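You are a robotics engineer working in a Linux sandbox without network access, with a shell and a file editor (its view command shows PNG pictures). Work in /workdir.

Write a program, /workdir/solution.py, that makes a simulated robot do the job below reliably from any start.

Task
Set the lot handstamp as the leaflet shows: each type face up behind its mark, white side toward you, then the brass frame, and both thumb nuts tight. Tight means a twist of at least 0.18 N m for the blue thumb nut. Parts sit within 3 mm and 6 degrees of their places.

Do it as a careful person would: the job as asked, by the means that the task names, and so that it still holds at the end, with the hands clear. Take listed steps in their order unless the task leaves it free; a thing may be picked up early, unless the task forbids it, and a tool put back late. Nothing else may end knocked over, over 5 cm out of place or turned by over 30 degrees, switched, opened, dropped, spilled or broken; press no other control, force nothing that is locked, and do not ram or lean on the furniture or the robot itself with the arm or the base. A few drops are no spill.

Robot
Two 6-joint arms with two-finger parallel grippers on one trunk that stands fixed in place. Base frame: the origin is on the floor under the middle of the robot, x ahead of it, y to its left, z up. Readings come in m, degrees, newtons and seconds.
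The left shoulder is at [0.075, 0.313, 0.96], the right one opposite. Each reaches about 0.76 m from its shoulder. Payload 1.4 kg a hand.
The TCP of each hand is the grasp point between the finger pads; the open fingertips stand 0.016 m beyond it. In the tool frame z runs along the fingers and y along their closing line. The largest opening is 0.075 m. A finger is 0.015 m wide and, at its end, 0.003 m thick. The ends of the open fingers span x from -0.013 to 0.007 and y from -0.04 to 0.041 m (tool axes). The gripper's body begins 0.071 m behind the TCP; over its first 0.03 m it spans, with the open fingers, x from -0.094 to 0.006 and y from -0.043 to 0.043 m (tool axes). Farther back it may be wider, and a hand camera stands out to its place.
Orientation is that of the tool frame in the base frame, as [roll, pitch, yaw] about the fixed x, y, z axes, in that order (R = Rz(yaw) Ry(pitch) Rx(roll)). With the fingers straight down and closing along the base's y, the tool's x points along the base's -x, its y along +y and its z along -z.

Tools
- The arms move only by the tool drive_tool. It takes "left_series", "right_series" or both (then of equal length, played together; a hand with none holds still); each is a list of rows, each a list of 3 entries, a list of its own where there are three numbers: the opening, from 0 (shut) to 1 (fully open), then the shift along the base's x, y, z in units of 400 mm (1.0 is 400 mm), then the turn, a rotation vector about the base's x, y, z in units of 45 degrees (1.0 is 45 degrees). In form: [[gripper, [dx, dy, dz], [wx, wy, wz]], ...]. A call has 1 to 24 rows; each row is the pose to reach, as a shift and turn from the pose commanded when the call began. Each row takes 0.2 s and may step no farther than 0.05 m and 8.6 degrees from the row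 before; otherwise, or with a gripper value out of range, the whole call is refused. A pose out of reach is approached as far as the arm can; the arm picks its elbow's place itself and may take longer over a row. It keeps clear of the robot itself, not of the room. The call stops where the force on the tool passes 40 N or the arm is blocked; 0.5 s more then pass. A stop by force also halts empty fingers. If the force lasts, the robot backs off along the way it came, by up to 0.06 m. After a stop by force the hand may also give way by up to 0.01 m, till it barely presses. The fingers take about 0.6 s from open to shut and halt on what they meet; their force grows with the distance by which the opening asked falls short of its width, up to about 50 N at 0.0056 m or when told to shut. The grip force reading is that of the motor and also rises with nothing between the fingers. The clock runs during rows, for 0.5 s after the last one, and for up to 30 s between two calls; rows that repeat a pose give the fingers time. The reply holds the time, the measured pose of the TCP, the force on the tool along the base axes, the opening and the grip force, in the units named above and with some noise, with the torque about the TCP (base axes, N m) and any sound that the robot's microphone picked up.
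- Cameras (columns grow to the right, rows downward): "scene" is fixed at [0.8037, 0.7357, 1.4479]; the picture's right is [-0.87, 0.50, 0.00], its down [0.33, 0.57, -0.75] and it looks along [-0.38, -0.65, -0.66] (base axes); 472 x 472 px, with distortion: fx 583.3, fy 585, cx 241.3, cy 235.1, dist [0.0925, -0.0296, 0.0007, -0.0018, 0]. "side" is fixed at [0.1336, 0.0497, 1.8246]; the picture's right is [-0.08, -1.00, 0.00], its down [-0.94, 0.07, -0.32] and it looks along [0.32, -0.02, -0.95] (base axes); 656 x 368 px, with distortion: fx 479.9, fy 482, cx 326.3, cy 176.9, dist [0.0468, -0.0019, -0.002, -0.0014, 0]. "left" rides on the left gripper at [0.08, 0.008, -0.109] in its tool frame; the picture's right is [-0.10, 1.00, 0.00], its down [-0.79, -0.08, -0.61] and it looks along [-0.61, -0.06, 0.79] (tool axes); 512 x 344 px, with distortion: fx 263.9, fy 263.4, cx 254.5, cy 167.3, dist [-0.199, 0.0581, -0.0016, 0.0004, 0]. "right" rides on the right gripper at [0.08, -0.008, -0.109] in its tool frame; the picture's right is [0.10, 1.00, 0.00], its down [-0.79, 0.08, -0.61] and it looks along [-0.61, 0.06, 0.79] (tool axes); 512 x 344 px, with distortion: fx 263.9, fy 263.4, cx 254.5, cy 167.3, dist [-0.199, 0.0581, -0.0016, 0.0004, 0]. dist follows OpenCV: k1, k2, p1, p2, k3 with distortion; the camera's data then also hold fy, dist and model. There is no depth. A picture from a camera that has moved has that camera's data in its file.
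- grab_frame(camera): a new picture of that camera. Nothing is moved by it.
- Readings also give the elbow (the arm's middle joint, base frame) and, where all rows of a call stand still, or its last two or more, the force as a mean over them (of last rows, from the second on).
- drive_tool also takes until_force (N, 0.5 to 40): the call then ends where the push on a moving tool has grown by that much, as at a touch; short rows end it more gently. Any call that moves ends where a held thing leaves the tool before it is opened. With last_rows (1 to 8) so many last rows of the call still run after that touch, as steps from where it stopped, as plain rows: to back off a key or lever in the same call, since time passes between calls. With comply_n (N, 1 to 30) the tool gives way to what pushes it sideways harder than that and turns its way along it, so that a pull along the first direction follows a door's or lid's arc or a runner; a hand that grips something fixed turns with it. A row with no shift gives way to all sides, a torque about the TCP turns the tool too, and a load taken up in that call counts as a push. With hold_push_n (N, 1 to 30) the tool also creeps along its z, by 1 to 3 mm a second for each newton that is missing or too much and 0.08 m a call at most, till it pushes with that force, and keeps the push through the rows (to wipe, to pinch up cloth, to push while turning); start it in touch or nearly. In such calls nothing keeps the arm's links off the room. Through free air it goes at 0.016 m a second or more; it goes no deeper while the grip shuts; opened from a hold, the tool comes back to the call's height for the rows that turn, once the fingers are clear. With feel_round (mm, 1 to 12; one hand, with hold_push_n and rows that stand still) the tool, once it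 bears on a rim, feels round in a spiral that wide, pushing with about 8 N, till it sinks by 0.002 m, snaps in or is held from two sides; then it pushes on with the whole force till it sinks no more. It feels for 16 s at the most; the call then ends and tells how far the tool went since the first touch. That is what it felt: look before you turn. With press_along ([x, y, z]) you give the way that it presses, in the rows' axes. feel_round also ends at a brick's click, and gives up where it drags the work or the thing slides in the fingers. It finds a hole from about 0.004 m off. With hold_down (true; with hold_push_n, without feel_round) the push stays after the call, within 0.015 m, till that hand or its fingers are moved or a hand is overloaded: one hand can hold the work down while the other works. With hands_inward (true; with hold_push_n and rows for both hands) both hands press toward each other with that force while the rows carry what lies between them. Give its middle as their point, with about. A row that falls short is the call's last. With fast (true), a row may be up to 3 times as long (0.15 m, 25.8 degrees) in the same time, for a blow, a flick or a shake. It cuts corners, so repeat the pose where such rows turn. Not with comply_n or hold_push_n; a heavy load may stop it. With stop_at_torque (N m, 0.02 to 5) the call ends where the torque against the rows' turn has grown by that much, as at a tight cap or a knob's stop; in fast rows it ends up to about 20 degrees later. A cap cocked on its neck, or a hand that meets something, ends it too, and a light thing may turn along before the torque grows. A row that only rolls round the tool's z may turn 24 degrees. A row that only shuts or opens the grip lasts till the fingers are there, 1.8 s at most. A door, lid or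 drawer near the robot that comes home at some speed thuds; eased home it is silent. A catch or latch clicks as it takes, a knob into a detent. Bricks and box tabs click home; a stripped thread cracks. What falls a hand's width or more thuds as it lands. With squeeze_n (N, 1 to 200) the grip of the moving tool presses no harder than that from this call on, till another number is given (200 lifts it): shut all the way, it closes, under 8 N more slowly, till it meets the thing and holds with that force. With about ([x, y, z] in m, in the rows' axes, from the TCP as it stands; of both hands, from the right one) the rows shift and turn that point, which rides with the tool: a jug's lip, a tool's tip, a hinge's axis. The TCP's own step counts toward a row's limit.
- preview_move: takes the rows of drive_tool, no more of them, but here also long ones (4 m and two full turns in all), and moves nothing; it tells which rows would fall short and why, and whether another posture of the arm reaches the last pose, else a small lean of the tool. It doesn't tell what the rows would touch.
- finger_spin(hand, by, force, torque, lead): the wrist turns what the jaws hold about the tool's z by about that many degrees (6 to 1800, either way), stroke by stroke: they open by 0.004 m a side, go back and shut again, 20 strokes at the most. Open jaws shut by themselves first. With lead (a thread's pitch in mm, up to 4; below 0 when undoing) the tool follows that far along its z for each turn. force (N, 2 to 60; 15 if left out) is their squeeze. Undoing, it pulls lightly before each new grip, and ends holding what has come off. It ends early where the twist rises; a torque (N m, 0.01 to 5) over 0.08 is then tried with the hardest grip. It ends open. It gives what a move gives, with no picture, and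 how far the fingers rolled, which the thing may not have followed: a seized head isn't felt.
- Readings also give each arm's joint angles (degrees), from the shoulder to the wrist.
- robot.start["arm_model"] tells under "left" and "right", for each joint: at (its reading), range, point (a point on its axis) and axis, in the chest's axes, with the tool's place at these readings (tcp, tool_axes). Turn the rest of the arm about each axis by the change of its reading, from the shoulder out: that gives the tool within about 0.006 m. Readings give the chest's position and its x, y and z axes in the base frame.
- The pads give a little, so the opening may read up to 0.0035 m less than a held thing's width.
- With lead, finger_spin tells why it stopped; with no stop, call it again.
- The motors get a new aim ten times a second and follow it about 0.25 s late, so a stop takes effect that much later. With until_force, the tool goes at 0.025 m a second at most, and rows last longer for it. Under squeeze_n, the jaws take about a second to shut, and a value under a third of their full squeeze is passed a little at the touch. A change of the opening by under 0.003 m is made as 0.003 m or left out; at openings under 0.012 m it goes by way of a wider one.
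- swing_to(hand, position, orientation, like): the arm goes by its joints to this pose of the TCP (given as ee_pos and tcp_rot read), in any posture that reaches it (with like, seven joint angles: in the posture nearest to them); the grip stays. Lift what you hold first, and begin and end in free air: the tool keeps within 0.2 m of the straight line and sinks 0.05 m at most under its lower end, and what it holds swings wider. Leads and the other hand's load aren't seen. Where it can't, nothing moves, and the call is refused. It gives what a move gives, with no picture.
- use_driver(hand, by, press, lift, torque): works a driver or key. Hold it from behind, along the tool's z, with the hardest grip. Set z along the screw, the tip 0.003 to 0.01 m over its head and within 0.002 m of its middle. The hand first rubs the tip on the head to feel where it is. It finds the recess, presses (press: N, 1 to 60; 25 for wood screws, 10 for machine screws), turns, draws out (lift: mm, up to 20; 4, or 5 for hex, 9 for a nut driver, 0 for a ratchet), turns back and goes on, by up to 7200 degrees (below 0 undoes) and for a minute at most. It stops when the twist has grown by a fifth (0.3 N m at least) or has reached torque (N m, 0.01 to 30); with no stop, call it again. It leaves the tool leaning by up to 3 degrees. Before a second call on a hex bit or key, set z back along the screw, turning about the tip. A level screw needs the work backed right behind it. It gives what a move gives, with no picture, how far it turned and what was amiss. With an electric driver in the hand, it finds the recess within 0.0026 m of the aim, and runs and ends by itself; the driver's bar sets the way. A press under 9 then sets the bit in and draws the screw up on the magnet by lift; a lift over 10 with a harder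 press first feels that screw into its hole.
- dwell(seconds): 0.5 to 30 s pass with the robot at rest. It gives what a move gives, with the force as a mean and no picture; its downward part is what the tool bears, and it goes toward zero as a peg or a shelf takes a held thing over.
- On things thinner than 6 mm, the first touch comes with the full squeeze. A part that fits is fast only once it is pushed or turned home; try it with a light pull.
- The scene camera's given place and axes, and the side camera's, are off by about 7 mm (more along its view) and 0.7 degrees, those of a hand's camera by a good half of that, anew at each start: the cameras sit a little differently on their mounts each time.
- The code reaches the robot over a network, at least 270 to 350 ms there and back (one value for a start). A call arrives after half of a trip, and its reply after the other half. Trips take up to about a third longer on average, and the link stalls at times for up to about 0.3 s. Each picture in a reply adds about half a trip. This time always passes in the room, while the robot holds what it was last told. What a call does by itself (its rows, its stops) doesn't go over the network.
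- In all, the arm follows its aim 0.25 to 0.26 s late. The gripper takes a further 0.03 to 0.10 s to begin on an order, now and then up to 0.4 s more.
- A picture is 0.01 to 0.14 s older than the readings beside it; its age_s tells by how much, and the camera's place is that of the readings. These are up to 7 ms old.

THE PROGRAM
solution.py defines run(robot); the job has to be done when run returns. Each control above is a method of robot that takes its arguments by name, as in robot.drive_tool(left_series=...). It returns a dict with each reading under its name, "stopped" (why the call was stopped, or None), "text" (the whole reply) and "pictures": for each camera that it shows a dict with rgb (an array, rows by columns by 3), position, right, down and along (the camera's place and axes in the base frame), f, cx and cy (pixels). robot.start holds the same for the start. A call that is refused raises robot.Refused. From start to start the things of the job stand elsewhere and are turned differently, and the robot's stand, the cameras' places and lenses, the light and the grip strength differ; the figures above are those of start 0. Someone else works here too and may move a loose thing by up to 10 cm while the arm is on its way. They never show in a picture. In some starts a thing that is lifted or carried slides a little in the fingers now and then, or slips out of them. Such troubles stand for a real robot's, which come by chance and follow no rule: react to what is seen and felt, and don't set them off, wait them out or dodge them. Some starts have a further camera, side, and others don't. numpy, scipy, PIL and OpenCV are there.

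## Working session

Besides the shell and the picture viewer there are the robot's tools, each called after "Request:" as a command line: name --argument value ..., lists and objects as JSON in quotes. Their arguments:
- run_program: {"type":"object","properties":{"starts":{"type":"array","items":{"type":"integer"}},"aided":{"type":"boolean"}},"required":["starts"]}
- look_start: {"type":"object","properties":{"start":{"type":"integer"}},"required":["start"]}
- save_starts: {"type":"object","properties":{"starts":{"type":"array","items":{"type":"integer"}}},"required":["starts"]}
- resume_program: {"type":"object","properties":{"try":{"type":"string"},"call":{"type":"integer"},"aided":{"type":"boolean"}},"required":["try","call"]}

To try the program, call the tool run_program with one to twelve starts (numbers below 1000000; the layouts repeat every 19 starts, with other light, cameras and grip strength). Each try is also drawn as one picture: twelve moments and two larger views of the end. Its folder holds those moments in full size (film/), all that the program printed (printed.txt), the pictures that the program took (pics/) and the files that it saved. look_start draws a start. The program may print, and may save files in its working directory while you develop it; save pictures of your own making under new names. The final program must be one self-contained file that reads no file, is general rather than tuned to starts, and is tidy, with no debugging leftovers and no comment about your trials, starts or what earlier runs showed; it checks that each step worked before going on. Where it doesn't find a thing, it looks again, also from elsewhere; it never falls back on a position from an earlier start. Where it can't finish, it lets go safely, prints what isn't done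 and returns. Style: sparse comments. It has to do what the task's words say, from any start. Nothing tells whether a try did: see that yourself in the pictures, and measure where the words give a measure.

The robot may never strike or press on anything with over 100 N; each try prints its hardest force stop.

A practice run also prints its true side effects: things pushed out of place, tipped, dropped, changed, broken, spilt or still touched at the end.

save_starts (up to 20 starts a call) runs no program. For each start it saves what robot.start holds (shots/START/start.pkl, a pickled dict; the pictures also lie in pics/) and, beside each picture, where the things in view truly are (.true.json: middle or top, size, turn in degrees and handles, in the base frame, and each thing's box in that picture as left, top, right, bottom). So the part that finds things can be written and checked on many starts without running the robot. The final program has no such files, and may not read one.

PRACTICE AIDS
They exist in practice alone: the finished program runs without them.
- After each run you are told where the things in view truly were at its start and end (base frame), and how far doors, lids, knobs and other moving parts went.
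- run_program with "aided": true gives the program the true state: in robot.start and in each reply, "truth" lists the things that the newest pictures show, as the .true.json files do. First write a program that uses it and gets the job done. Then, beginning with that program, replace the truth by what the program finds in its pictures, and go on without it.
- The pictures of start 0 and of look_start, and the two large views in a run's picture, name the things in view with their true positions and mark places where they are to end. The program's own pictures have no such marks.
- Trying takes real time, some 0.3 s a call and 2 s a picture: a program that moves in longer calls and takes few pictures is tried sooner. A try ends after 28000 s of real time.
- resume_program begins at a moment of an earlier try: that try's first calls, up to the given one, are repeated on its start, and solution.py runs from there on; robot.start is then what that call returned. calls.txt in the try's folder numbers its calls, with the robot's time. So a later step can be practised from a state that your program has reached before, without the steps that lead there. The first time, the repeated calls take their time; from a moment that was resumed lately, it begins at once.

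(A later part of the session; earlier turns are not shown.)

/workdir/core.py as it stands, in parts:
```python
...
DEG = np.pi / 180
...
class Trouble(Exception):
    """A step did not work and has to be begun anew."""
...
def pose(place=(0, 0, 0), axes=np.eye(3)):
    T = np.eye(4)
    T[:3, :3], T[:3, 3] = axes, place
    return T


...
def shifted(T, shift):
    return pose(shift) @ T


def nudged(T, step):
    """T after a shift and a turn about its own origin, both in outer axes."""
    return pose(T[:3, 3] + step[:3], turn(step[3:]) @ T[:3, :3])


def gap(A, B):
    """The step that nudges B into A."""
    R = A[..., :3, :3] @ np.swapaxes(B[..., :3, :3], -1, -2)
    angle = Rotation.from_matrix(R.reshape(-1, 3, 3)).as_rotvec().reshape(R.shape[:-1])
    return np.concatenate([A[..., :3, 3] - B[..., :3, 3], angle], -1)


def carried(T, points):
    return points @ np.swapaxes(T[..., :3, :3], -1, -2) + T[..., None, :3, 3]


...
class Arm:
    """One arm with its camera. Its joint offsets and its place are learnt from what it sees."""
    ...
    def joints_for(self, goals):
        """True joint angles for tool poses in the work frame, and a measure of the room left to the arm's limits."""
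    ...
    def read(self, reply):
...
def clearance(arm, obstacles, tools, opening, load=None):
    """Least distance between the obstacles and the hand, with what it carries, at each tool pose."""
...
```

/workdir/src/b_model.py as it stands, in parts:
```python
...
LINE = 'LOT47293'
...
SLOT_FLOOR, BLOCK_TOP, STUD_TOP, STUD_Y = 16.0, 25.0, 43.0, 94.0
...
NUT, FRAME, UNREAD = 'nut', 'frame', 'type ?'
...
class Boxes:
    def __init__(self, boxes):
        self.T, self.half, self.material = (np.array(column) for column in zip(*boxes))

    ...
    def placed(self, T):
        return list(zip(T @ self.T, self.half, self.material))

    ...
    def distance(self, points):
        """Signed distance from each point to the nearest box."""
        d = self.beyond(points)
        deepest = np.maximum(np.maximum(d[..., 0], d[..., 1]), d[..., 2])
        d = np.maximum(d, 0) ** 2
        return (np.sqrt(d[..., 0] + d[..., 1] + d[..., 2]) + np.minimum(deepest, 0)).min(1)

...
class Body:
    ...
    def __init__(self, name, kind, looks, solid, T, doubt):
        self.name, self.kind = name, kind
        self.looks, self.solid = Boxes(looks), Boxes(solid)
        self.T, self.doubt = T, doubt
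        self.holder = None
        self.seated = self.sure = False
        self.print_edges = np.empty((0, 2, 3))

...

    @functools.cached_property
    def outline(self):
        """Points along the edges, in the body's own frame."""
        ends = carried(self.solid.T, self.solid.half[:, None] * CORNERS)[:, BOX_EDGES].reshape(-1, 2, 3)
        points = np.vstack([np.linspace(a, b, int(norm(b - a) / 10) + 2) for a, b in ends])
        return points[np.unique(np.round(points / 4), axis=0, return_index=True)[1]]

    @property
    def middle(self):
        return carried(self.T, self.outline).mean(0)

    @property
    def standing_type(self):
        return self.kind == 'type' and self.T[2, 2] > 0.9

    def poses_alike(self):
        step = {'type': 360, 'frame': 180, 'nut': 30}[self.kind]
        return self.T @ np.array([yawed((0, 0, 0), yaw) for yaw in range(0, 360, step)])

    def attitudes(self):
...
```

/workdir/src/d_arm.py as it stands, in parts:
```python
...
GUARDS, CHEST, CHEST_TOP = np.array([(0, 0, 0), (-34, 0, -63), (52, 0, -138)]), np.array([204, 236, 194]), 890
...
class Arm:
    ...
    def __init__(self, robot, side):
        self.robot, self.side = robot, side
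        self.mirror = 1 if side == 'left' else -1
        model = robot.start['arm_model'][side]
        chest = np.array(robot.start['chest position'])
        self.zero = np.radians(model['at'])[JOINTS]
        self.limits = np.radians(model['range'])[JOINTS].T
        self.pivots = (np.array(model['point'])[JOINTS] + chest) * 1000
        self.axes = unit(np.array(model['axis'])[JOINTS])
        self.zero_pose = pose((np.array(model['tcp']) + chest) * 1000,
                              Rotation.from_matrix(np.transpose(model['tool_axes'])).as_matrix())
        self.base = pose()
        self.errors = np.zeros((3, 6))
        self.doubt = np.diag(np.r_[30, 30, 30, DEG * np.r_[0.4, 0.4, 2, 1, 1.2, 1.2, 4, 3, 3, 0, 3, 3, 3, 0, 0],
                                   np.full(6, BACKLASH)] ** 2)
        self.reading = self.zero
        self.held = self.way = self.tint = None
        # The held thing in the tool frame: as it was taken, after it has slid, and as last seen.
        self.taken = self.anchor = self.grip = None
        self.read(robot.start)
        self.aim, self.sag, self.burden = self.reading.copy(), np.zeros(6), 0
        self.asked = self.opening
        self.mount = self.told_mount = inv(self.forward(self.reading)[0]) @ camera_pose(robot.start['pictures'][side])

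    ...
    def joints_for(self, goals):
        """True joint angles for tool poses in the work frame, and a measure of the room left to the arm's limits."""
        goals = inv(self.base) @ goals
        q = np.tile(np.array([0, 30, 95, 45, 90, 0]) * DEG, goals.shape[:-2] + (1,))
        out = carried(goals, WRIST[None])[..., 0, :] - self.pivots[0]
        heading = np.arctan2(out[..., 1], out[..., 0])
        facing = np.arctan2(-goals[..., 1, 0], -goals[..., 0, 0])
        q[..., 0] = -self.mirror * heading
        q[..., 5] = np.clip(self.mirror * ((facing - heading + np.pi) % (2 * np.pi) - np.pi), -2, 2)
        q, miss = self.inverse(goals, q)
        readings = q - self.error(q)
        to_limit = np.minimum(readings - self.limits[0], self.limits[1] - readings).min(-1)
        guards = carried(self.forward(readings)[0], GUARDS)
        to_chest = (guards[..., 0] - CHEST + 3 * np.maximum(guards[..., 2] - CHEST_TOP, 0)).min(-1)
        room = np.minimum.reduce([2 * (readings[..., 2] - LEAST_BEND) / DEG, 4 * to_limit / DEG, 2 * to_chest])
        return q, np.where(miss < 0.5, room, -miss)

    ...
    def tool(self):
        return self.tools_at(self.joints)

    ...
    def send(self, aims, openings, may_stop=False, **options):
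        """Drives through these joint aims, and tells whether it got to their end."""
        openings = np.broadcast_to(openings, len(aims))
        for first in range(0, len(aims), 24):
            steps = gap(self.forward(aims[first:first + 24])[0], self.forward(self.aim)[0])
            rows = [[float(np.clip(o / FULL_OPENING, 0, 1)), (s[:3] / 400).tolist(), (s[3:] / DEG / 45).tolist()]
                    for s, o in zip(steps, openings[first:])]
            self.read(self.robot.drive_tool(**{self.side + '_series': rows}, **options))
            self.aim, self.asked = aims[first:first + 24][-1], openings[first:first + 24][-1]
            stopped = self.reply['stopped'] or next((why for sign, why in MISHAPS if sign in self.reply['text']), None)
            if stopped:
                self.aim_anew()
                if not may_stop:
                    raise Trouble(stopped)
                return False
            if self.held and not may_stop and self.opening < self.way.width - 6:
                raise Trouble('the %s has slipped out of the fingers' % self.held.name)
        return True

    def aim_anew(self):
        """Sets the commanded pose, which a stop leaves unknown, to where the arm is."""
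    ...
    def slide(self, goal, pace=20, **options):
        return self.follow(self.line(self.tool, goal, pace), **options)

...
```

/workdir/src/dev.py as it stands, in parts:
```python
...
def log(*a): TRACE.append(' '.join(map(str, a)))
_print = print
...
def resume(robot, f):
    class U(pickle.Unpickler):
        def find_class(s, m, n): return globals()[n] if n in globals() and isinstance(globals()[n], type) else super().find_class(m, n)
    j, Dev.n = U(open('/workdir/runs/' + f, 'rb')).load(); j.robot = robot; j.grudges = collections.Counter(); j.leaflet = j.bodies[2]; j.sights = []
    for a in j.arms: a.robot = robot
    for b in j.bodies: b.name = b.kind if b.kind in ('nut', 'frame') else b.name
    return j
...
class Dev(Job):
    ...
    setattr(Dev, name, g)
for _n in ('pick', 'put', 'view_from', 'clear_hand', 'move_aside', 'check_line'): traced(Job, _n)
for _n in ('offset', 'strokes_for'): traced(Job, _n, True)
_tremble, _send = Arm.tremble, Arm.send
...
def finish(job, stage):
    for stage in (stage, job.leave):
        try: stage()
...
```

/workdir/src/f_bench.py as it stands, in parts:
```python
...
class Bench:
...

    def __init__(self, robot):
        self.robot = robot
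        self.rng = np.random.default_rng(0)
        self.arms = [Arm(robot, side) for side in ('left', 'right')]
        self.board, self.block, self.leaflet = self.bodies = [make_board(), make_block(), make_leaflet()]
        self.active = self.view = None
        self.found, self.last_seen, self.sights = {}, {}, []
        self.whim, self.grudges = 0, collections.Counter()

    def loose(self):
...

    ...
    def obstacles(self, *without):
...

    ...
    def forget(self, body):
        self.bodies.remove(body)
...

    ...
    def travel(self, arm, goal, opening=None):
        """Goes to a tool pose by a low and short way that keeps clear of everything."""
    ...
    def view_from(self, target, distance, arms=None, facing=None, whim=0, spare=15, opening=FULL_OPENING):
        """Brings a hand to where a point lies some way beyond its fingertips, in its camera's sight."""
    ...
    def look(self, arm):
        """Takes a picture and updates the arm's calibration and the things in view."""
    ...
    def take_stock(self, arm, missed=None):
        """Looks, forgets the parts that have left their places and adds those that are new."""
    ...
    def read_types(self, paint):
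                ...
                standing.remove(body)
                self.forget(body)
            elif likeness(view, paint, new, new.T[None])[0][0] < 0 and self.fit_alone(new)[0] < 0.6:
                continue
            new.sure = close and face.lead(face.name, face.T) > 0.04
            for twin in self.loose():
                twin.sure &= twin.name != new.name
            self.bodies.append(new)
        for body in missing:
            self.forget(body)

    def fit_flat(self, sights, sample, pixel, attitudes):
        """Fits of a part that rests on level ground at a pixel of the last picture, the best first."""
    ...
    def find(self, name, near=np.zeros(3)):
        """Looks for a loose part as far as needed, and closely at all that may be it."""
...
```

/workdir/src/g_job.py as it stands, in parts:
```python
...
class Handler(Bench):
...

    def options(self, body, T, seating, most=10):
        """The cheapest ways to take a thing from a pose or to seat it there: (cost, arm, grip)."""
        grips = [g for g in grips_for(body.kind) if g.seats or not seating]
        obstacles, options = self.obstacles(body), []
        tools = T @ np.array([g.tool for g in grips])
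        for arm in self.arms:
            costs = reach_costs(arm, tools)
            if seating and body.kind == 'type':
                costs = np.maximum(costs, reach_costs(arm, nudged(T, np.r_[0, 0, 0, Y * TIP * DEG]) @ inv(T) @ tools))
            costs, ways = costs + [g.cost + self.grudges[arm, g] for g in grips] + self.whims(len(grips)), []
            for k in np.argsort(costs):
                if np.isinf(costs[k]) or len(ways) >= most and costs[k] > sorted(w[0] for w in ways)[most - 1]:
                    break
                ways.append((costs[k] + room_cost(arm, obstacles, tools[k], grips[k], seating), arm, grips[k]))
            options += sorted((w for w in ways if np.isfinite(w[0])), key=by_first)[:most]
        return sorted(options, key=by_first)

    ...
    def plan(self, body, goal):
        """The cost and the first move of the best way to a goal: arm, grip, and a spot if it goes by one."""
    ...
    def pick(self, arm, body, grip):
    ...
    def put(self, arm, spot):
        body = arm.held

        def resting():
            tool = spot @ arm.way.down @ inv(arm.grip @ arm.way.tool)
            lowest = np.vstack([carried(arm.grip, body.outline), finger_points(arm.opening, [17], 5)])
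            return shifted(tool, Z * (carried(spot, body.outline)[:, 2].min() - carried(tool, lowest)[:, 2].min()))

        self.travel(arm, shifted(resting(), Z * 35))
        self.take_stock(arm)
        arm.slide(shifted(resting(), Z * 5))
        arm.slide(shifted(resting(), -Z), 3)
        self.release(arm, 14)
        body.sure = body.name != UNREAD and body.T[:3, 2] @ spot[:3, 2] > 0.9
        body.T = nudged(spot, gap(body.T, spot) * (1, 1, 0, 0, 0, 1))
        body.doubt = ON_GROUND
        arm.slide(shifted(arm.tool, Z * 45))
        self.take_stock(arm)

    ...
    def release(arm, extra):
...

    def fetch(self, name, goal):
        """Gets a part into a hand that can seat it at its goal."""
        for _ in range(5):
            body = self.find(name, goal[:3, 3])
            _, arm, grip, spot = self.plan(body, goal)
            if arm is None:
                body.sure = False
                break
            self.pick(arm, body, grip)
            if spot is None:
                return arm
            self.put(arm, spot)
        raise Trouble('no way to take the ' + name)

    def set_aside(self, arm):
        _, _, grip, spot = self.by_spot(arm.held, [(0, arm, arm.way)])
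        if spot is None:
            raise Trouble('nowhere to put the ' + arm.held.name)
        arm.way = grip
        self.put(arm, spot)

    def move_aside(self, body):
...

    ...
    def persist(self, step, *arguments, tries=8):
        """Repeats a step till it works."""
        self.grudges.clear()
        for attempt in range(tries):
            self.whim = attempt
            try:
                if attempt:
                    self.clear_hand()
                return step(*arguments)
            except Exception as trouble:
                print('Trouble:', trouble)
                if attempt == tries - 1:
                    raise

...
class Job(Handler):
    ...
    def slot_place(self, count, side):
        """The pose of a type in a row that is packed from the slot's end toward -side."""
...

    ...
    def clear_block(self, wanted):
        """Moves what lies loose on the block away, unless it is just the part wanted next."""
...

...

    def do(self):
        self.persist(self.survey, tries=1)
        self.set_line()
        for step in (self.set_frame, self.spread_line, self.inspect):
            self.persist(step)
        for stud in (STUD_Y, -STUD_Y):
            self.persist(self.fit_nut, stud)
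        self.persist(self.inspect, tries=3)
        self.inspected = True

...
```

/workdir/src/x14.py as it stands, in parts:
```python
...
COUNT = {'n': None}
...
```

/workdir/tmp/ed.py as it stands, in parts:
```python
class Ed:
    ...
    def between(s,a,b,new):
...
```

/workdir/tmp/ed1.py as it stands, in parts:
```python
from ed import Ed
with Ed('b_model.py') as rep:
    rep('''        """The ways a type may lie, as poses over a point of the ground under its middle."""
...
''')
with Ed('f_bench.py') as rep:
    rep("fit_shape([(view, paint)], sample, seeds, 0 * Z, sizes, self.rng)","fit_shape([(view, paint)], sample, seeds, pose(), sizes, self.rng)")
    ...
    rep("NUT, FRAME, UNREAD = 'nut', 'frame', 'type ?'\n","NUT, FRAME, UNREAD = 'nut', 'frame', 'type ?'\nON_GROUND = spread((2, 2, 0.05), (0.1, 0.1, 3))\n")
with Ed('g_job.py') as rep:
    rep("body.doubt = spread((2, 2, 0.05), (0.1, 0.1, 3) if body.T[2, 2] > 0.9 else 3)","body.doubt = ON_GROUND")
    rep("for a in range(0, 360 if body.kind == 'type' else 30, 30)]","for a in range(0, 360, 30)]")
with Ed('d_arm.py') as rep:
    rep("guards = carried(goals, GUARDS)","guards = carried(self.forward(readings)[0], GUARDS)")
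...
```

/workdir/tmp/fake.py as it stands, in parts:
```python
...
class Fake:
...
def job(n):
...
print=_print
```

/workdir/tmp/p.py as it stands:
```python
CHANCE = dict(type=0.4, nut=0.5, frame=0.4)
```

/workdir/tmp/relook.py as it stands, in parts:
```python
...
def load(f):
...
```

```bash
cd /workdir; cat > tmp/q2.py <<'E'
exec(open('/workdir/tmp/fake.py').read())
arm=Arm(Fake(213%19),'left'); out=pickle.load(open('runs/058_start213/probe.pkl','rb'))
print(np.degrees(arm.limits))
rows=[(np.degrees(q),float(arm.joints_for(T)[1]),'body' in t,t) for T,q,t in out]
for q,r,bad,t in sorted(rows,key=lambda r:r[0][0]):
    if r>0 and (bad or q[0]>52): print(q.round(),'%.0f'%r,bad, t[-60:] if bad else '')
import glob
m=[]
for f in glob.glob('runs/0[45]*/log.pkl')+glob.glob('runs/06*/log.pkl'):
    for k,kw,o in pickle.load(open(f,'rb')):
        for s in ('left','right'):
            if s+'_series' in kw and o[s+'_joint angles'][0]>52: m.append((*o[s+'_joint angles'][:2],'body' in o['text']))
m=np.array(m); 
for lo in range(0,100,10):
    k=(m[:,1]>=lo)&(m[:,1]<lo+10)
    if k.any(): print(lo,k.sum(),'max ok j0',m[k&(m[:,2]==0),0].max(initial=0),'bad',np.sort(m[k&(m[:,2]==1),0]))
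E
python tmp/q2.py | tail -70
```

```text
[ 59.  30.  99.  61. 124. 107.] 45 False 
[ 59.  45.  82.  52. 110.  87.] 95 False 
[ 59.  33. 102.  49.  92. -26.] 34 False 
[ 59.  58.  81.  43. 107. -80.] 93 False 
[ 59.  36. 116.  31.  91. -34.] 1 False 
[ 59.  26. 103.  63. 126. 111.] 30 False 
[ 59.  49.  94.  -2.  73. -19.] 117 False 
[ 59.  13. 122.  20. 105.  29.] 118 False 
[ 59.  57.  84.  20.  45. -65.] 30 False 
[ 59.  29. 104.   8.  88.  -2.] 139 False 
[ 59.  22. 112.  12. 122.  39.] 155 False 
[ 59.  52.  85.  29.  80. -36.] 100 False 
[ 60.  59.  75.  51. 124. 100.] 73 False 
[ 60. -10. 136.  25.  99.  16.] 23 False 
[ 60.  56.  77.  50. 103. 102.] 56 False 
[ 60.  50.  79.  24.  81. -18.] 89 False 
[ 60.  37.  97.  47. 133.  91.] 38 False 
[ 60.  35. 103.  36.  89.  -9.] 36 False 
[ 61.  23. 109.  23. 121.  46.] 147 False 
[61. 59. 72. 48. 90. 34.] 19 True ool turned by [-13.0, 7.0, 0.0] degrees about the base axes)
[ 61.  44.  87.  52.  91. -25.] 55 False 
[ 61.  -6. 141.  49. 105. -76.] 38 False 
[  61.   17.  119.   38.  115. -103.] 60 False 
[61. 45. 93. -1. 93.  3.] 116 False 
[ 61.   7. 124.  40. 106.  60.] 10 False 
[ 62.  41.  97.  45.  92. -34.] 30 False 
[ 62.  33.  94.  53.  90. -80.] 118 False 
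[62. 43. 79. 51. 93. 23.] 88 False 
[ 62.  45. 103.  33.  92. -84.] 32 False 
[ 63.  51.  82.  19. 112.  35.] 59 False 
[ 63.  31. 105.  35.  98.  40.] 18 False 
[ 63.  39.  97.  53. 119. -72.] 91 False 
[ 63.  16. 120.  61. 110. -48.] 65 False 
[ 63.  26. 102.  43. 107.  61.] 86 False 
[ 63.  -4. 132.  25. 104.  25.] 42 False 
[63. 39. 96. 38. 99. 51.] 44 False 
[ 63.  50.  85.  48.  91. -20.] 40 False 
[ 63.   9. 131.  38. 126.  87.] 18 False 
[ 63.  34. 122.  35. 134. -76.] 56 False 
[63. 41. 88. 50. 93. 83.] 19 False 
[ 64.  36.  90.  69.  95. -20.] 40 False 
[ 64.  28. 104.  49. 114. -86.] 129 False 
[ 64.  52.  77.  52.  91. -34.] 49 False 
[ 64.  32. 100.  34. 104.  45.] 55 False 
[ 64.  45.  91.  15.  85. -10.] 65 False 
[ 65.  20. 107.  60. 110. 108.] 26 False 
[65. 31. 87. 49. 96. 25.] 71 False 
[ 65.  17. 114.  43.  83. -43.] 3 True ool turned by [9.0, 28.0, -5.0] degrees about the base axes)
[ 65.  59.  77.  45. 111. -89.] 85 False 
[65. 44. 76. 49. 95. 23.] 82 False 
[ 65.  30. 109.   3. 110.  24.] 45 False 
[ 65.  52.  73.  49.  88. -21.] 43 False 
[65. 45. 76. 50. 94. 21.] 75 False 
[ 66.  53.  78.  57. 106. -65.] 61 False 
[ 66.  31.  96.  42. 116.  65.] 114 False 
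[ 67.  56.  75.  49.  86. -82.] 9 True ool turned by [13.0, 8.0, -1.0] degrees about the base axes)
[ 68.  39.  75.  58.  86. -28.] 53 False 
[ 68.  43.  79.  46. 115.  63.] 88 False 
[ 68.  56.  84.  53. 120. -67.] 61 False 
[ 69.  36.  91.  39. 102.  42.] 34 False 
[ 69.  65.  64.  71. 116. -50.] 49 False 
[ 70.  51.  68.  41. 126.  59.] 53 False 
[ 71.  47.  71.  60.  88. -52.] 27 False 
[71. 40. 75. 47. 87. -8.] 18 False 
[ 71.  28.  92.  56. 113.  80.] 15 False 
[ 73.  27. 102.  65. 109. -54.] 54 False 
[ 74.  40.  82.  67. 118. 108.] 16 False 
[ 76.  30.  91.  57. 108. -94.] 95 False 
[ 77.  40.  78.  61. 127.  89.] 35 False 
[ 78.  41.  72.  69. 129.  93.] 37 False Traceback (most recent call last):
  File "/workdir/tmp/q2.py", line 12, in <module>
    if s+'_series' in kw and o[s+'_joint angles'][0]>52: m.append((*o[s+'_joint angles'][:2],'body' in o['text']))
                             ~^^^^^^^^^^^^^^^^^^^
KeyError: 'right_joint angles'
```

```bash
cd /workdir; PYTHONPATH=tmp python - <<'E'
from ed import Ed
with Ed('d_arm.py') as rep:
    rep("self.aim, self.sag, self.burden = self.reading.copy(), np.zeros(6), 0","self.aim, self.sag, self.burden, self.caution = self.reading.copy(), np.zeros(6), 0, 0")
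    rep("to_chest = (guards[..., 0] - CHEST + 3 *","to_chest = (guards[..., 0] - CHEST - self.caution + 3 *")
    rep('''            if stopped:
                self.aim_anew()
''','''            if stopped:
                self.caution += 10 * ("robot's body" in self.reply['text'])
                self.aim_anew()
''')
with Ed('f_bench.py') as rep:
    rep("self.found, self.last_seen, self.sights = {}, {}, []","self.found, self.last_seen, self.homes, self.sights = {}, {}, {}, []")
    rep('''        for body in missing:
            self.forget(body)
''','''        for body in missing:
            self.forget(body)
        self.homes = {b.name: b.T for b in self.loose() if b.sure and b.spare and b.standing_type} | self.homes
''')
with Ed('b_model.py') as rep:
    rep('''    def poses_alike(self):''','''    @property
    def spare(self):
        return self.kind == 'type' and self.name[-1] not in LINE + '?'

    def poses_alike(self):''')
with Ed('g_job.py') as rep:
    rep('''    def options(self, body, T, seating, most=10):''','''    def __init__(self, robot):
        super().__init__(robot)
        self.used_spots, self.troubled = [], False

    def options(self, body, T, seating, most=10, without=()):''')
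    rep("obstacles, options = self.obstacles(body), []","obstacles, options = self.obstacles(body, *without), []")
    rep('''        self.release(arm, 14)
        body.sure = body.name''','''        self.release(arm, 14)
        self.used_spots.append(spot[:3, 3])
        body.sure = body.name''')
    rep.between("    def fetch(self","    def set_aside",'''    def in_the_way(self, body):
        """A loose part that keeps the hands from a thing, if there is one; spare types come last."""
        points = carried(body.T, body.outline)
        others = sorted((b for b in self.loose() if b is not body and (self.whim > 1 or not b.spare)),
                        key=lambda b: Boxes(b.solid.placed(b.T)).distance(points).min() + 30 * b.spare)
        for count, other in enumerate([None] + others[:5]):
            if self.options(body, body.T, False, 1, others[:count]):
                return other

    def fetch(self, name, goal):
        """Gets a part into a hand that can seat it at its goal."""
        for _ in range(7):
            body = self.find(name, goal[:3, 3])
            _, arm, grip, spot = self.plan(body, goal)
            if arm:
                self.pick(arm, body, grip)
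                if spot is None:
                    return arm
                self.put(arm, spot)
            elif other := self.in_the_way(body):
                self.move_aside(other)
            else:
                body.sure = False
                break
        raise Trouble('no way to take the ' + name)

''')
    rep('''        self.grudges.clear()
''','''        self.grudges.clear()
        for arm in self.arms:
            arm.caution = 0
''')
    rep('''                print('Trouble:', trouble)
''','''                print('Trouble:', trouble)
                self.troubled = True
''')
    rep('''    def do(self):''','''    def put_back(self, name):
        """Stands a spare type in its place again if it was moved aside, turned or knocked over."""
        home = self.homes[name]
        for _ in range(3):
            self.take_stock(self.view_from(home[:3, 3] + 20 * Z, 55))
            body = self.find(name, home[:3, 3])
            shift, swing = norm(np.split(gap(body.T, home), 2), axis=1)
            # One that somebody else has shifted stays where it is.
            if swing < 20 * DEG and (shift < 30 or all(norm(body.T[:3, 3] - spot) > 25 for spot in self.used_spots)):
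                return
            self.put(self.fetch(name, home), home)
        raise Trouble('the %s is not back in its place' % name)

    def do(self):''')
    rep('''        self.persist(self.inspect, tries=3)
''','''        for name in list(self.homes) if self.troubled else ():
            self.persist(self.put_back, name, tries=4)
        self.persist(self.inspect, tries=3)
''')
with Ed('dev.py') as rep:
    rep("    for a in j.arms: a.robot = robot\n    for b in j.bodies: b.name","    j.__dict__.setdefault('used_spots', []); j.__dict__.setdefault('troubled', False); j.__dict__.setdefault('homes', {b.name: b.T for b in j.loose() if b.sure and b.spare and b.standing_type})\n    for a in j.arms: a.robot = robot; a.caution = 0\n    for b in j.bodies: b.name")
    rep("'move_aside', 'check_line')","'move_aside', 'check_line', 'put_back')")
    rep("('offset', 'strokes_for')","('offset', 'strokes_for', 'in_the_way')")
E
cat > src/x17.py <<'E'

def part_drops(job, name, rounds, seed):
    rng = np.random.default_rng(seed)
    if name == NUT:
        other = job.find(NUT, np.array([25., -400, 0])); other.seated = True; goal = job.block.T @ pose((0, -STUD_Y, STUD_TOP - 4))
    else: goal = job.slot_place(0, 1)
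    def take():
        job.clear_block(name); return job.fetch(name, goal)
    clock = lambda: max(a.reply['clock'] for a in job.arms)
    for i in range(rounds + 1):
        t0 = clock(); arm = job.persist(take); _print('round', i, 'took %.0f s' % (clock() - t0))
        if i == rounds: break
        for _ in range(40):
            T = nudged(arm.held.T, np.r_[0, 0, 0, arm.tool[:3, 1] * rng.uniform(-1, 1) * TILT * DEG]); T = nudged(T, np.r_[0, 0, 0, 0, 0, rng.uniform(-1, 1)])
            T[:3, 3] = rng.uniform(-90, 25), rng.uniform(*YS), rng.uniform(45, 70)
            if arm.joints_for(T @ inv(arm.grip))[1] > 15 and clearance(arm, job.obstacles(), [T @ inv(arm.grip)], 50, carried(arm.grip, arm.held.outline))[0] > 5: break
        try:
            job.travel(arm, T @ inv(arm.grip)); COUNT['n'] = 0
            arm.slide(shifted(arm.tool, np.r_[rng.normal(0, 8, 2), 4]), 6)
        except Trouble as t: log(t)
        COUNT['n'] = None; job.persist(job.clear_hand); job.look(job.view_from(job.last_seen[name] * (1, 1, 0), 130))
        things = job.robot.last.get('truth') or []; things = things.get('things', []) if isinstance(things, dict) else things
        _print('  lies', *['%s %s t%s' % (t['name'], np.array(t['centre']) * 1000 - job.org, t.get('tilt')) for t in things if t.get('tilt', 0) > 8 and t['name'].split()[-1] in ('nut', 'type')])
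    job.persist(job.clear_hand)
    for name in list(job.homes): job.persist(job.put_back, name, tries=4)
def main(robot):
    job = Dev(robot)
    def stage():
        job.persist(job.survey); _print(sorted(job.homes)); part_drops(job, PART, ROUNDS, int(time.time()))
    finish(job, stage)
E
echo "PART, ROUNDS, TILT, YS = 'nut', 7, 60, (-260, 110)" > tmp/p.py; ./mk.sh src/x14.py src/x17.py tmp/p.py; cat tmp/dry.py | head -30
```

```text
exec(open('/workdir/tmp/fake.py').read())
import copy
CK=[f[5:] for f in sorted(glob.glob("runs/0[34]*/c2[0-9].ck")) if f[5:8]>="036"]
def things(n):
    out={}
    for f in glob.glob(f'shots/{n}/pics/*.true.json'):
        for t in json.load(open(f))['things']: out[(t['name'],tuple(t['centre']))]=t
    return list(out.values())
def k_follow(self,path,opening=None,**k):
    for q in path: 
        room=self.joints_for(self.tools_at(q))[1] if False else 0
    DRY['bend']=min(DRY['bend'],path[:,2].min()/DEG); DRY['rows']+=len(path)
    DRY['lim']=min(DRY['lim'],np.minimum(path-self.error(path)-self.limits[0],self.limits[1]-path+self.error(path)).min()/DEG)
    self.reading=self.aim=path[-1]-self.error(path[-1])
    if opening is not None: self.opening=self.asked=opening
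    self.carry(); return True
def k_open(self,o,rows=2,**k):
    self.asked=o; self.opening=o or (self.way.width if self.held else DRY['width']); return True
Arm.follow=k_follow; Arm.set_opening=k_open; Arm.aim_anew=lambda s:None; Arm.unload=lambda s:setattr(s,'burden',0)
DRY={}
class Dry(Job):
    def look(s,arm):
        s.found={b:(50,.9) for b in s.bodies}
    def take_stock(s,arm,*a):
        s.look(arm)
        for b in s.loose(): b.sure=True
    def pick(s,arm,body,grip):
        DRY['width']=grip.width; DRY['log'].append('%s%s %s'%(body.name.split()[-1],arm.side[0],gs(grip))); super().pick(arm,body,grip)
    def put(s,arm,spot):
        b=arm.held; super().put(arm,spot); b.T=nudged(spot,np.r_[s.rng.normal(0,1.5,2),0,0,0,s.rng.normal(0,1.5*DEG)]); DRY['puts']+=1
```

Request:
run_program --starts '[270,272,276,281]' --aided true

```text
start 270: the program ran to its end; ended at 271 s after 154 calls; force stops 0; side effects: none; picture: runs/061_start270/film.png
truly, at the start (base frame, m): figure nine type middle [0.383, 0.255, 0.74], turned -90.0 degrees; figure two type middle [0.383, 0.167, 0.74], turned -90.0 degrees; letter l type middle [0.383, 0.123, 0.74], turned -90.0 degrees; figure three type middle [0.445, 0.211, 0.74], turned -90.0 degrees; figure seven type middle [0.445, 0.167, 0.74], turned -90.0 degrees; figure four type middle [0.451, 0.103, 0.74], turned 6.0 degrees; letter t type middle [0.383, -0.311, 0.74], turned -90.0 degrees; letter o type middle [0.383, -0.355, 0.74], turned -90.0 degrees; brass clamp frame middle [0.543, -0.263, 0.738], turned -90.0 degrees; blue thumb nut middle [0.453, -0.245, 0.728], turned -90.0 degrees; blue thumb nut middle [0.472, -0.317, 0.728], turned 123.0 degrees; letter f type middle [0.383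, -0.223, 0.74], turned -90.0 degrees; figure one type middle [0.383, -0.267, 0.74], turned -90.0 degrees; handstamp block middle [0.428, -0.05, 0.744], turned -90.0 degrees; letter e type middle [0.383, 0.211, 0.74], turned -90.0 degrees; stamp board middle [0.494, -0.05, 0.722], turned -90.0 degrees
truly, at the end (base frame, m): figure nine type middle [0.383, 0.255, 0.74], turned -90.0 degrees; figure two type middle [0.383, 0.167, 0.74], turned -90.0 degrees; letter l type middle [0.383, 0.123, 0.74], turned -90.0 degrees; figure three type middle [0.445, 0.211, 0.74], turned -90.0 degrees; figure seven type middle [0.445, 0.167, 0.74], turned -90.0 degrees; figure four type middle [0.451, 0.103, 0.74], turned 6.0 degrees; letter t type middle [0.383, -0.311, 0.74], turned -90.0 degrees; letter o type middle [0.383, -0.355, 0.74], turned -90.0 degrees; brass clamp frame middle [0.543, -0.263, 0.738], turned -90.0 degrees; blue thumb nut middle [0.479, -0.116, 0.728], turned -69.0 degrees; blue thumb nut middle [0.472, -0.317, 0.728], turned 123.0 degrees; packing carton front flap middle [0.47, 0.415, 0.87], turned to 6.0 degrees (shut -90.0, open 60.0); packing carton left flap middle [0.53, 0.5, 0.866], turned to 7.0 degrees (shut -90.0, open 60.0); figure one type middle [0.383, -0.267, 0.74], turned -90.0 degrees; packing carton right flap middle [0.53, 0.33, 0.866], turned to 5.0 degrees (shut -90.0, open 60.0); dispatch card middle [0.43, 0.65, 0.71], turned -87.0 degrees
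truly, parts that move: packing carton right flap turns from -90 (shut) to 60 (open) degrees: 5 at the start, 5 to 5 on the way, 5 at the end; packing carton front flap turns from -90 (shut) to 60 (open) degrees: 6 at the start, 6 to 6 on the way, 6 at the end; packing carton left flap turns from -90 (shut) to 60 (open) degrees: 7 at the start, 7 to 7 on the way, 7 at the end
['type 1', 'type 5', 'type E', 'type F']
round 0 took 20 s
  lies
round 1 took 20 s
  lies blue thumb nut [ 51. -66.   6.] t180
Trouble: the nut is not where it was
Trouble: the nut is not where it was
Trouble: the nut is not where it was
Trouble: the nut is not where it was
Trouble: the nut is not where it was
Trouble: the nut is not where it was
Trouble: the nut is not where it was
Trouble: the nut is not where it was
Stopped: the nut is not where it was
Not done: type L, type O, type T, type 4, type 7, type 2, type 9, type 3, the brass frame, a tight thumb nut, a tight thumb nut

start 272: the program ran to its end; ended at 497 s after 269 calls; force stops 0; side effects: none; picture: runs/061_start272/film.png
truly, at the start (base frame, m): figure nine type middle [0.383, 0.205, 0.74], turned -90.0 degrees; figure two type middle [0.383, 0.117, 0.74], turned -90.0 degrees; letter l type middle [0.383, 0.073, 0.74], turned -90.0 degrees; figure three type middle [0.445, 0.161, 0.74], turned -90.0 degrees; figure seven type middle [0.445, 0.117, 0.74], turned -90.0 degrees; figure four type middle [0.445, 0.073, 0.74], turned -90.0 degrees; letter t type middle [0.383, -0.361, 0.74], turned -90.0 degrees; letter o type middle [0.383, -0.405, 0.74], turned -90.0 degrees; brass clamp frame middle [0.543, -0.313, 0.738], turned -90.0 degrees; blue thumb nut middle [0.453, -0.295, 0.728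], turned -90.0 degrees; blue thumb nut middle [0.453, -0.365, 0.728], turned -90.0 degrees; packing carton front flap middle [0.47, 0.365, 0.87], turned to 6.0 degrees (shut -90.0, open 60.0); letter f type middle [0.383, -0.273, 0.74], turned -90.0 degrees; figure one type middle [0.383, -0.317, 0.74], turned -90.0 degrees; handstamp block middle [0.428, -0.1, 0.744], turned -90.0 degrees; packing carton left flap middle [0.53, 0.45, 0.866], turned to 7.0 degrees (shut -90.0, open 60.0)
truly, at the end (base frame, m): figure nine type middle [0.383, 0.205, 0.74], turned -90.0 degrees; figure two type middle [0.383, 0.117, 0.74], turned -90.0 degrees; letter l type middle [0.383, 0.073, 0.74], turned -90.0 degrees; figure three type middle [0.445, 0.161, 0.74], turned -90.0 degrees; figure seven type middle [0.445, 0.117, 0.74], turned -90.0 degrees; figure four type middle [0.445, 0.073, 0.74], turned -90.0 degrees; letter t type middle [0.383, -0.361, 0.74], turned -90.0 degrees; letter o type middle [0.383, -0.405, 0.74], turned -90.0 degrees; brass clamp frame middle [0.543, -0.313, 0.738], turned -90.0 degrees; blue thumb nut middle [0.37, -0.1, 0.728], turned 105.0 degrees; blue thumb nut middle [0.453, -0.365, 0.728], turned -90.0 degrees; packing carton front flap middle [0.47, 0.365, 0.87], turned to 6.0 degrees (shut -90.0, open 60.0); packing carton left flap middle [0.53, 0.45, 0.866], turned to 7.0 degrees (shut -90.0, open 60.0); figure one type middle [0.383, -0.317, 0.74], turned -90.0 degrees; dispatch card middle [0.43, 0.6, 0.71], turned -87.0 degrees; letter f type middle [0.383, -0.273, 0.74], turned -90.0 degrees
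truly, parts that move: packing carton front flap turns from -90 (shut) to 60 (open) degrees: 6 at the start, 6 to 6 on the way, 6 at the end; packing carton left flap turns from -90 (shut) to 60 (open) degrees: 7 at the start, 7 to 7 on the way, 7 at the end; packing carton right flap turns from -90 (shut) to 60 (open) degrees: 5 at the start, 5 to 5 on the way, 5 at the end; packing carton back flap turns from -90 (shut) to 60 (open) degrees: 4 at the start, 4 to 4 on the way, 4 at the end
['type 1', 'type 5', 'type E', 'type F']
round 0 took 19 s
  lies
round 1 took 21 s
  lies blue thumb nut [-124. -189.   -6.] t180
Trouble: a pose was out of reach
round 2 took 125 s
  lies
round 3 took 18 s
  lies blue thumb nut [-83.  28.   0.] t54
round 4 took 36 s
  lies
round 5 took 16 s
  lies
round 6 took 22 s
  lies
round 7 took 19 s
Not done: type L, type O, type T, type 4, type 7, type 2, type 9, type 3, the brass frame, a tight thumb nut, a tight thumb nut

start 276: the program ran to its end; ended at 692 s after 364 calls; force stops 0; side effects: none; picture: runs/061_start276/film.png
truly, at the start (base frame, m): figure nine type middle [0.383, 0.305, 0.74], turned -90.0 degrees; figure two type middle [0.383, 0.217, 0.74], turned -90.0 degrees; letter l type middle [0.383, 0.173, 0.74], turned -90.0 degrees; figure three type middle [0.445, 0.261, 0.74], turned -90.0 degrees; figure seven type middle [0.445, 0.217, 0.74], turned -90.0 degrees; figure four type middle [0.445, 0.173, 0.74], turned -90.0 degrees; letter t type middle [0.383, -0.261, 0.74], turned -90.0 degrees; letter o type middle [0.383, -0.305, 0.74], turned -90.0 degrees; brass clamp frame middle [0.543, -0.213, 0.738], turned -90.0 degrees; blue thumb nut middle [0.448, -0.176, 0.728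], turned 29.0 degrees; blue thumb nut middle [0.453, -0.265, 0.728], turned -90.0 degrees; letter e type middle [0.383, 0.261, 0.74], turned -90.0 degrees; stamp leaflet middle [0.56, 0.118, 0.867], turned -90.0 degrees; handstamp block middle [0.428, 0.0, 0.744], turned -90.0 degrees; figure five type middle [0.445, 0.305, 0.74], turned -90.0 degrees; packing carton right flap middle [0.53, 0.38, 0.866], turned to 5.0 degrees (shut -90.0, open 60.0)
truly, at the end (base frame, m): figure nine type middle [0.383, 0.305, 0.74], turned -90.0 degrees; figure two type middle [0.383, 0.217, 0.74], turned -90.0 degrees; letter l type middle [0.383, 0.173, 0.74], turned -90.0 degrees; figure three type middle [0.445, 0.261, 0.74], turned -90.0 degrees; figure seven type middle [0.445, 0.217, 0.74], turned -90.0 degrees; figure four type middle [0.445, 0.173, 0.74], turned -90.0 degrees; letter t type middle [0.383, -0.261, 0.74], turned -90.0 degrees; letter o type middle [0.383, -0.305, 0.74], turned -90.0 degrees; brass clamp frame middle [0.543, -0.213, 0.738], turned -90.0 degrees; blue thumb nut middle [0.372, 0.0, 0.728], turned 110.0 degrees; blue thumb nut middle [0.453, -0.265, 0.728], turned -90.0 degrees; packing carton front flap middle [0.47, 0.465, 0.87], turned to 6.0 degrees (shut -90.0, open 60.0); packing carton left flap middle [0.53, 0.55, 0.866], turned to 7.0 degrees (shut -90.0, open 60.0); packing carton right flap middle [0.53, 0.38, 0.866], turned to 5.0 degrees (shut -90.0, open 60.0); letter e type middle [0.383, 0.261, 0.74], turned -90.0 degrees; figure five type middle [0.445, 0.305, 0.74], turned -90.0 degrees
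truly, parts that move: packing carton right flap turns from -90 (shut) to 60 (open) degrees: 5 at the start, 5 to 5 on the way, 5 at the end; packing carton front flap turns from -90 (shut) to 60 (open) degrees: 6 at the start, 6 to 6 on the way, 6 at the end; packing carton left flap turns from -90 (shut) to 60 (open) degrees: 7 at the start, 7 to 7 on the way, 7 at the end
['type 1', 'type E', 'type F']
round 0 took 16 s
  lies blue thumb nut [  12. -211.    6.] t180
round 1 took 105 s
  lies
round 2 took 22 s
  lies
round 3 took 16 s
  lies
round 4 took 28 s
  lies blue thumb nut [-111.   58.   -6.] t180
Trouble: stopped in row 4 (left hand): the held thing left the tool; the commanded pose is now the measured one
round 5 took 159 s
  lies blue thumb nut [ -23. -209.    9.] t28
round 6 took 22 s
  lies blue thumb nut [   5. -135.   12.] t152
round 7 took 104 s
Not done: type L, type O, type T, type 4, type 7, type 2, type 9, type 3, the brass frame, a tight thumb nut, a tight thumb nut

start 281: the program ran to its end; ended at 800 s after 422 calls; force stops 0; side effects: none; picture: runs/061_start281/film.png
truly, at the start (base frame, m): figure nine type middle [0.433, 0.305, 0.74], turned -90.0 degrees; figure two type middle [0.433, 0.217, 0.74], turned -90.0 degrees; letter l type middle [0.433, 0.173, 0.74], turned -90.0 degrees; figure three type middle [0.495, 0.261, 0.74], turned -90.0 degrees; figure seven type middle [0.495, 0.217, 0.74], turned -90.0 degrees; figure four type middle [0.495, 0.173, 0.74], turned -90.0 degrees; letter t type middle [0.433, -0.261, 0.74], turned -90.0 degrees; letter o type middle [0.433, -0.305, 0.74], turned -90.0 degrees; brass clamp frame middle [0.593, -0.213, 0.738], turned -90.0 degrees; blue thumb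 nut middle [0.503, -0.195, 0.728], turned -90.0 degrees; blue thumb nut middle [0.503, -0.265, 0.728], turned -90.0 degrees; packing carton front flap middle [0.52, 0.465, 0.87], turned to 6.0 degrees (shut -90.0, open 60.0); packing carton right flap middle [0.58, 0.38, 0.866], turned to 5.0 degrees (shut -90.0, open 60.0); letter e type middle [0.433, 0.261, 0.74], turned -90.0 degrees; packing carton left flap middle [0.58, 0.55, 0.866], turned to 7.0 degrees (shut -90.0, open 60.0); figure five type middle [0.495, 0.305, 0.74], turned -90.0 degrees
truly, at the end (base frame, m): figure nine type middle [0.433, 0.305, 0.74], turned -90.0 degrees; figure two type middle [0.433, 0.217, 0.74], turned -90.0 degrees; letter l type middle [0.433, 0.173, 0.74], turned -90.0 degrees; figure three type middle [0.495, 0.261, 0.74], turned -90.0 degrees; figure seven type middle [0.495, 0.217, 0.74], turned -90.0 degrees; figure four type middle [0.495, 0.173, 0.74], turned -90.0 degrees; letter t type middle [0.434, -0.284, 0.729], turned 92.0 degrees; letter o type middle [0.432, -0.342, 0.724], turned 90.0 degrees; brass clamp frame middle [0.593, -0.213, 0.738], turned -90.0 degrees; blue thumb nut middle [0.422, 0.0, 0.728], turned 114.0 degrees; blue thumb nut middle [0.503, -0.265, 0.728], turned -90.0 degrees; packing carton front flap middle [0.52, 0.465, 0.87], turned to 6.0 degrees (shut -90.0, open 60.0); packing carton left flap middle [0.58, 0.55, 0.866], turned to 7.0 degrees (shut -90.0, open 60.0); packing carton right flap middle [0.58, 0.38, 0.866], turned to 5.0 degrees (shut -90.0, open 60.0); letter e type middle [0.433, 0.261, 0.74], turned -90.0 degrees; figure five type middle [0.495, 0.305, 0.74], turned -90.0 degrees
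truly, parts that move: packing carton front flap turns from -90 (shut) to 60 (open) degrees: 6 at the start, 6 to 6 on the way, 6 at the end; packing carton right flap turns from -90 (shut) to 60 (open) degrees: 5 at the start, 5 to 5 on the way, 5 at the end; packing carton left flap turns from -90 (shut) to 60 (open) degrees: 7 at the start, 7 to 7 on the way, 7 at the end
['type 1', 'type E', 'type F']
round 0 took 20 s
  lies blue thumb nut [ -68. -131.    6.] t180
round 1 took 104 s
  lies letter t type [ -44. -284.    7.] t90 letter o type [ -46. -341.    2.] t116 figure one type [ -45. -238.    7.] t90 letter f type [ -45. -149.    7.] t90
Trouble: the nut is not where it was
Trouble: something holds the right hand back
round 2 took 64 s
  lies letter t type [ -44. -284.    7.] t90 letter o type [ -46. -342.    2.] t116 letter f type [ -45. -149.    7.] t90 figure one type [ -45. -238.    7.] t90
round 3 took 19 s
  lies letter t type [ -44. -284.    7.] t90 letter o type [ -46. -342.    2.] t116 figure one type [ -45. -238.    7.] t90 letter f type [ -45. -149.    7.] t90
round 4 took 18 s
  lies letter t type [ -44. -284.    7.] t90 letter o type [ -46. -342.    2.] t116 blue thumb nut [-50. -77.   6.] t180 letter f type [ -45. -149.    7.] t90 figure one type [ -45. -238.    7.] t90
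round 5 took 122 s
  lies letter t type [ -44. -284.    7.] t90 letter o type [ -46. -342.    2.] t116 letter f type [ -45. -149.    7.] t90 figure one type [ -45. -238.    7.] t90
round 6 took 17 s
  lies letter t type [ -44. -284.    7.] t90 letter o type [ -46. -342.    2.] t116 letter f type [ -45. -149.    7.] t90
round 7 took 16 s
Not done: type L, type O, type T, type 4, type 7, type 2, type 9, type 3, the brass frame, a tight thumb nut, a tight thumb nut
```

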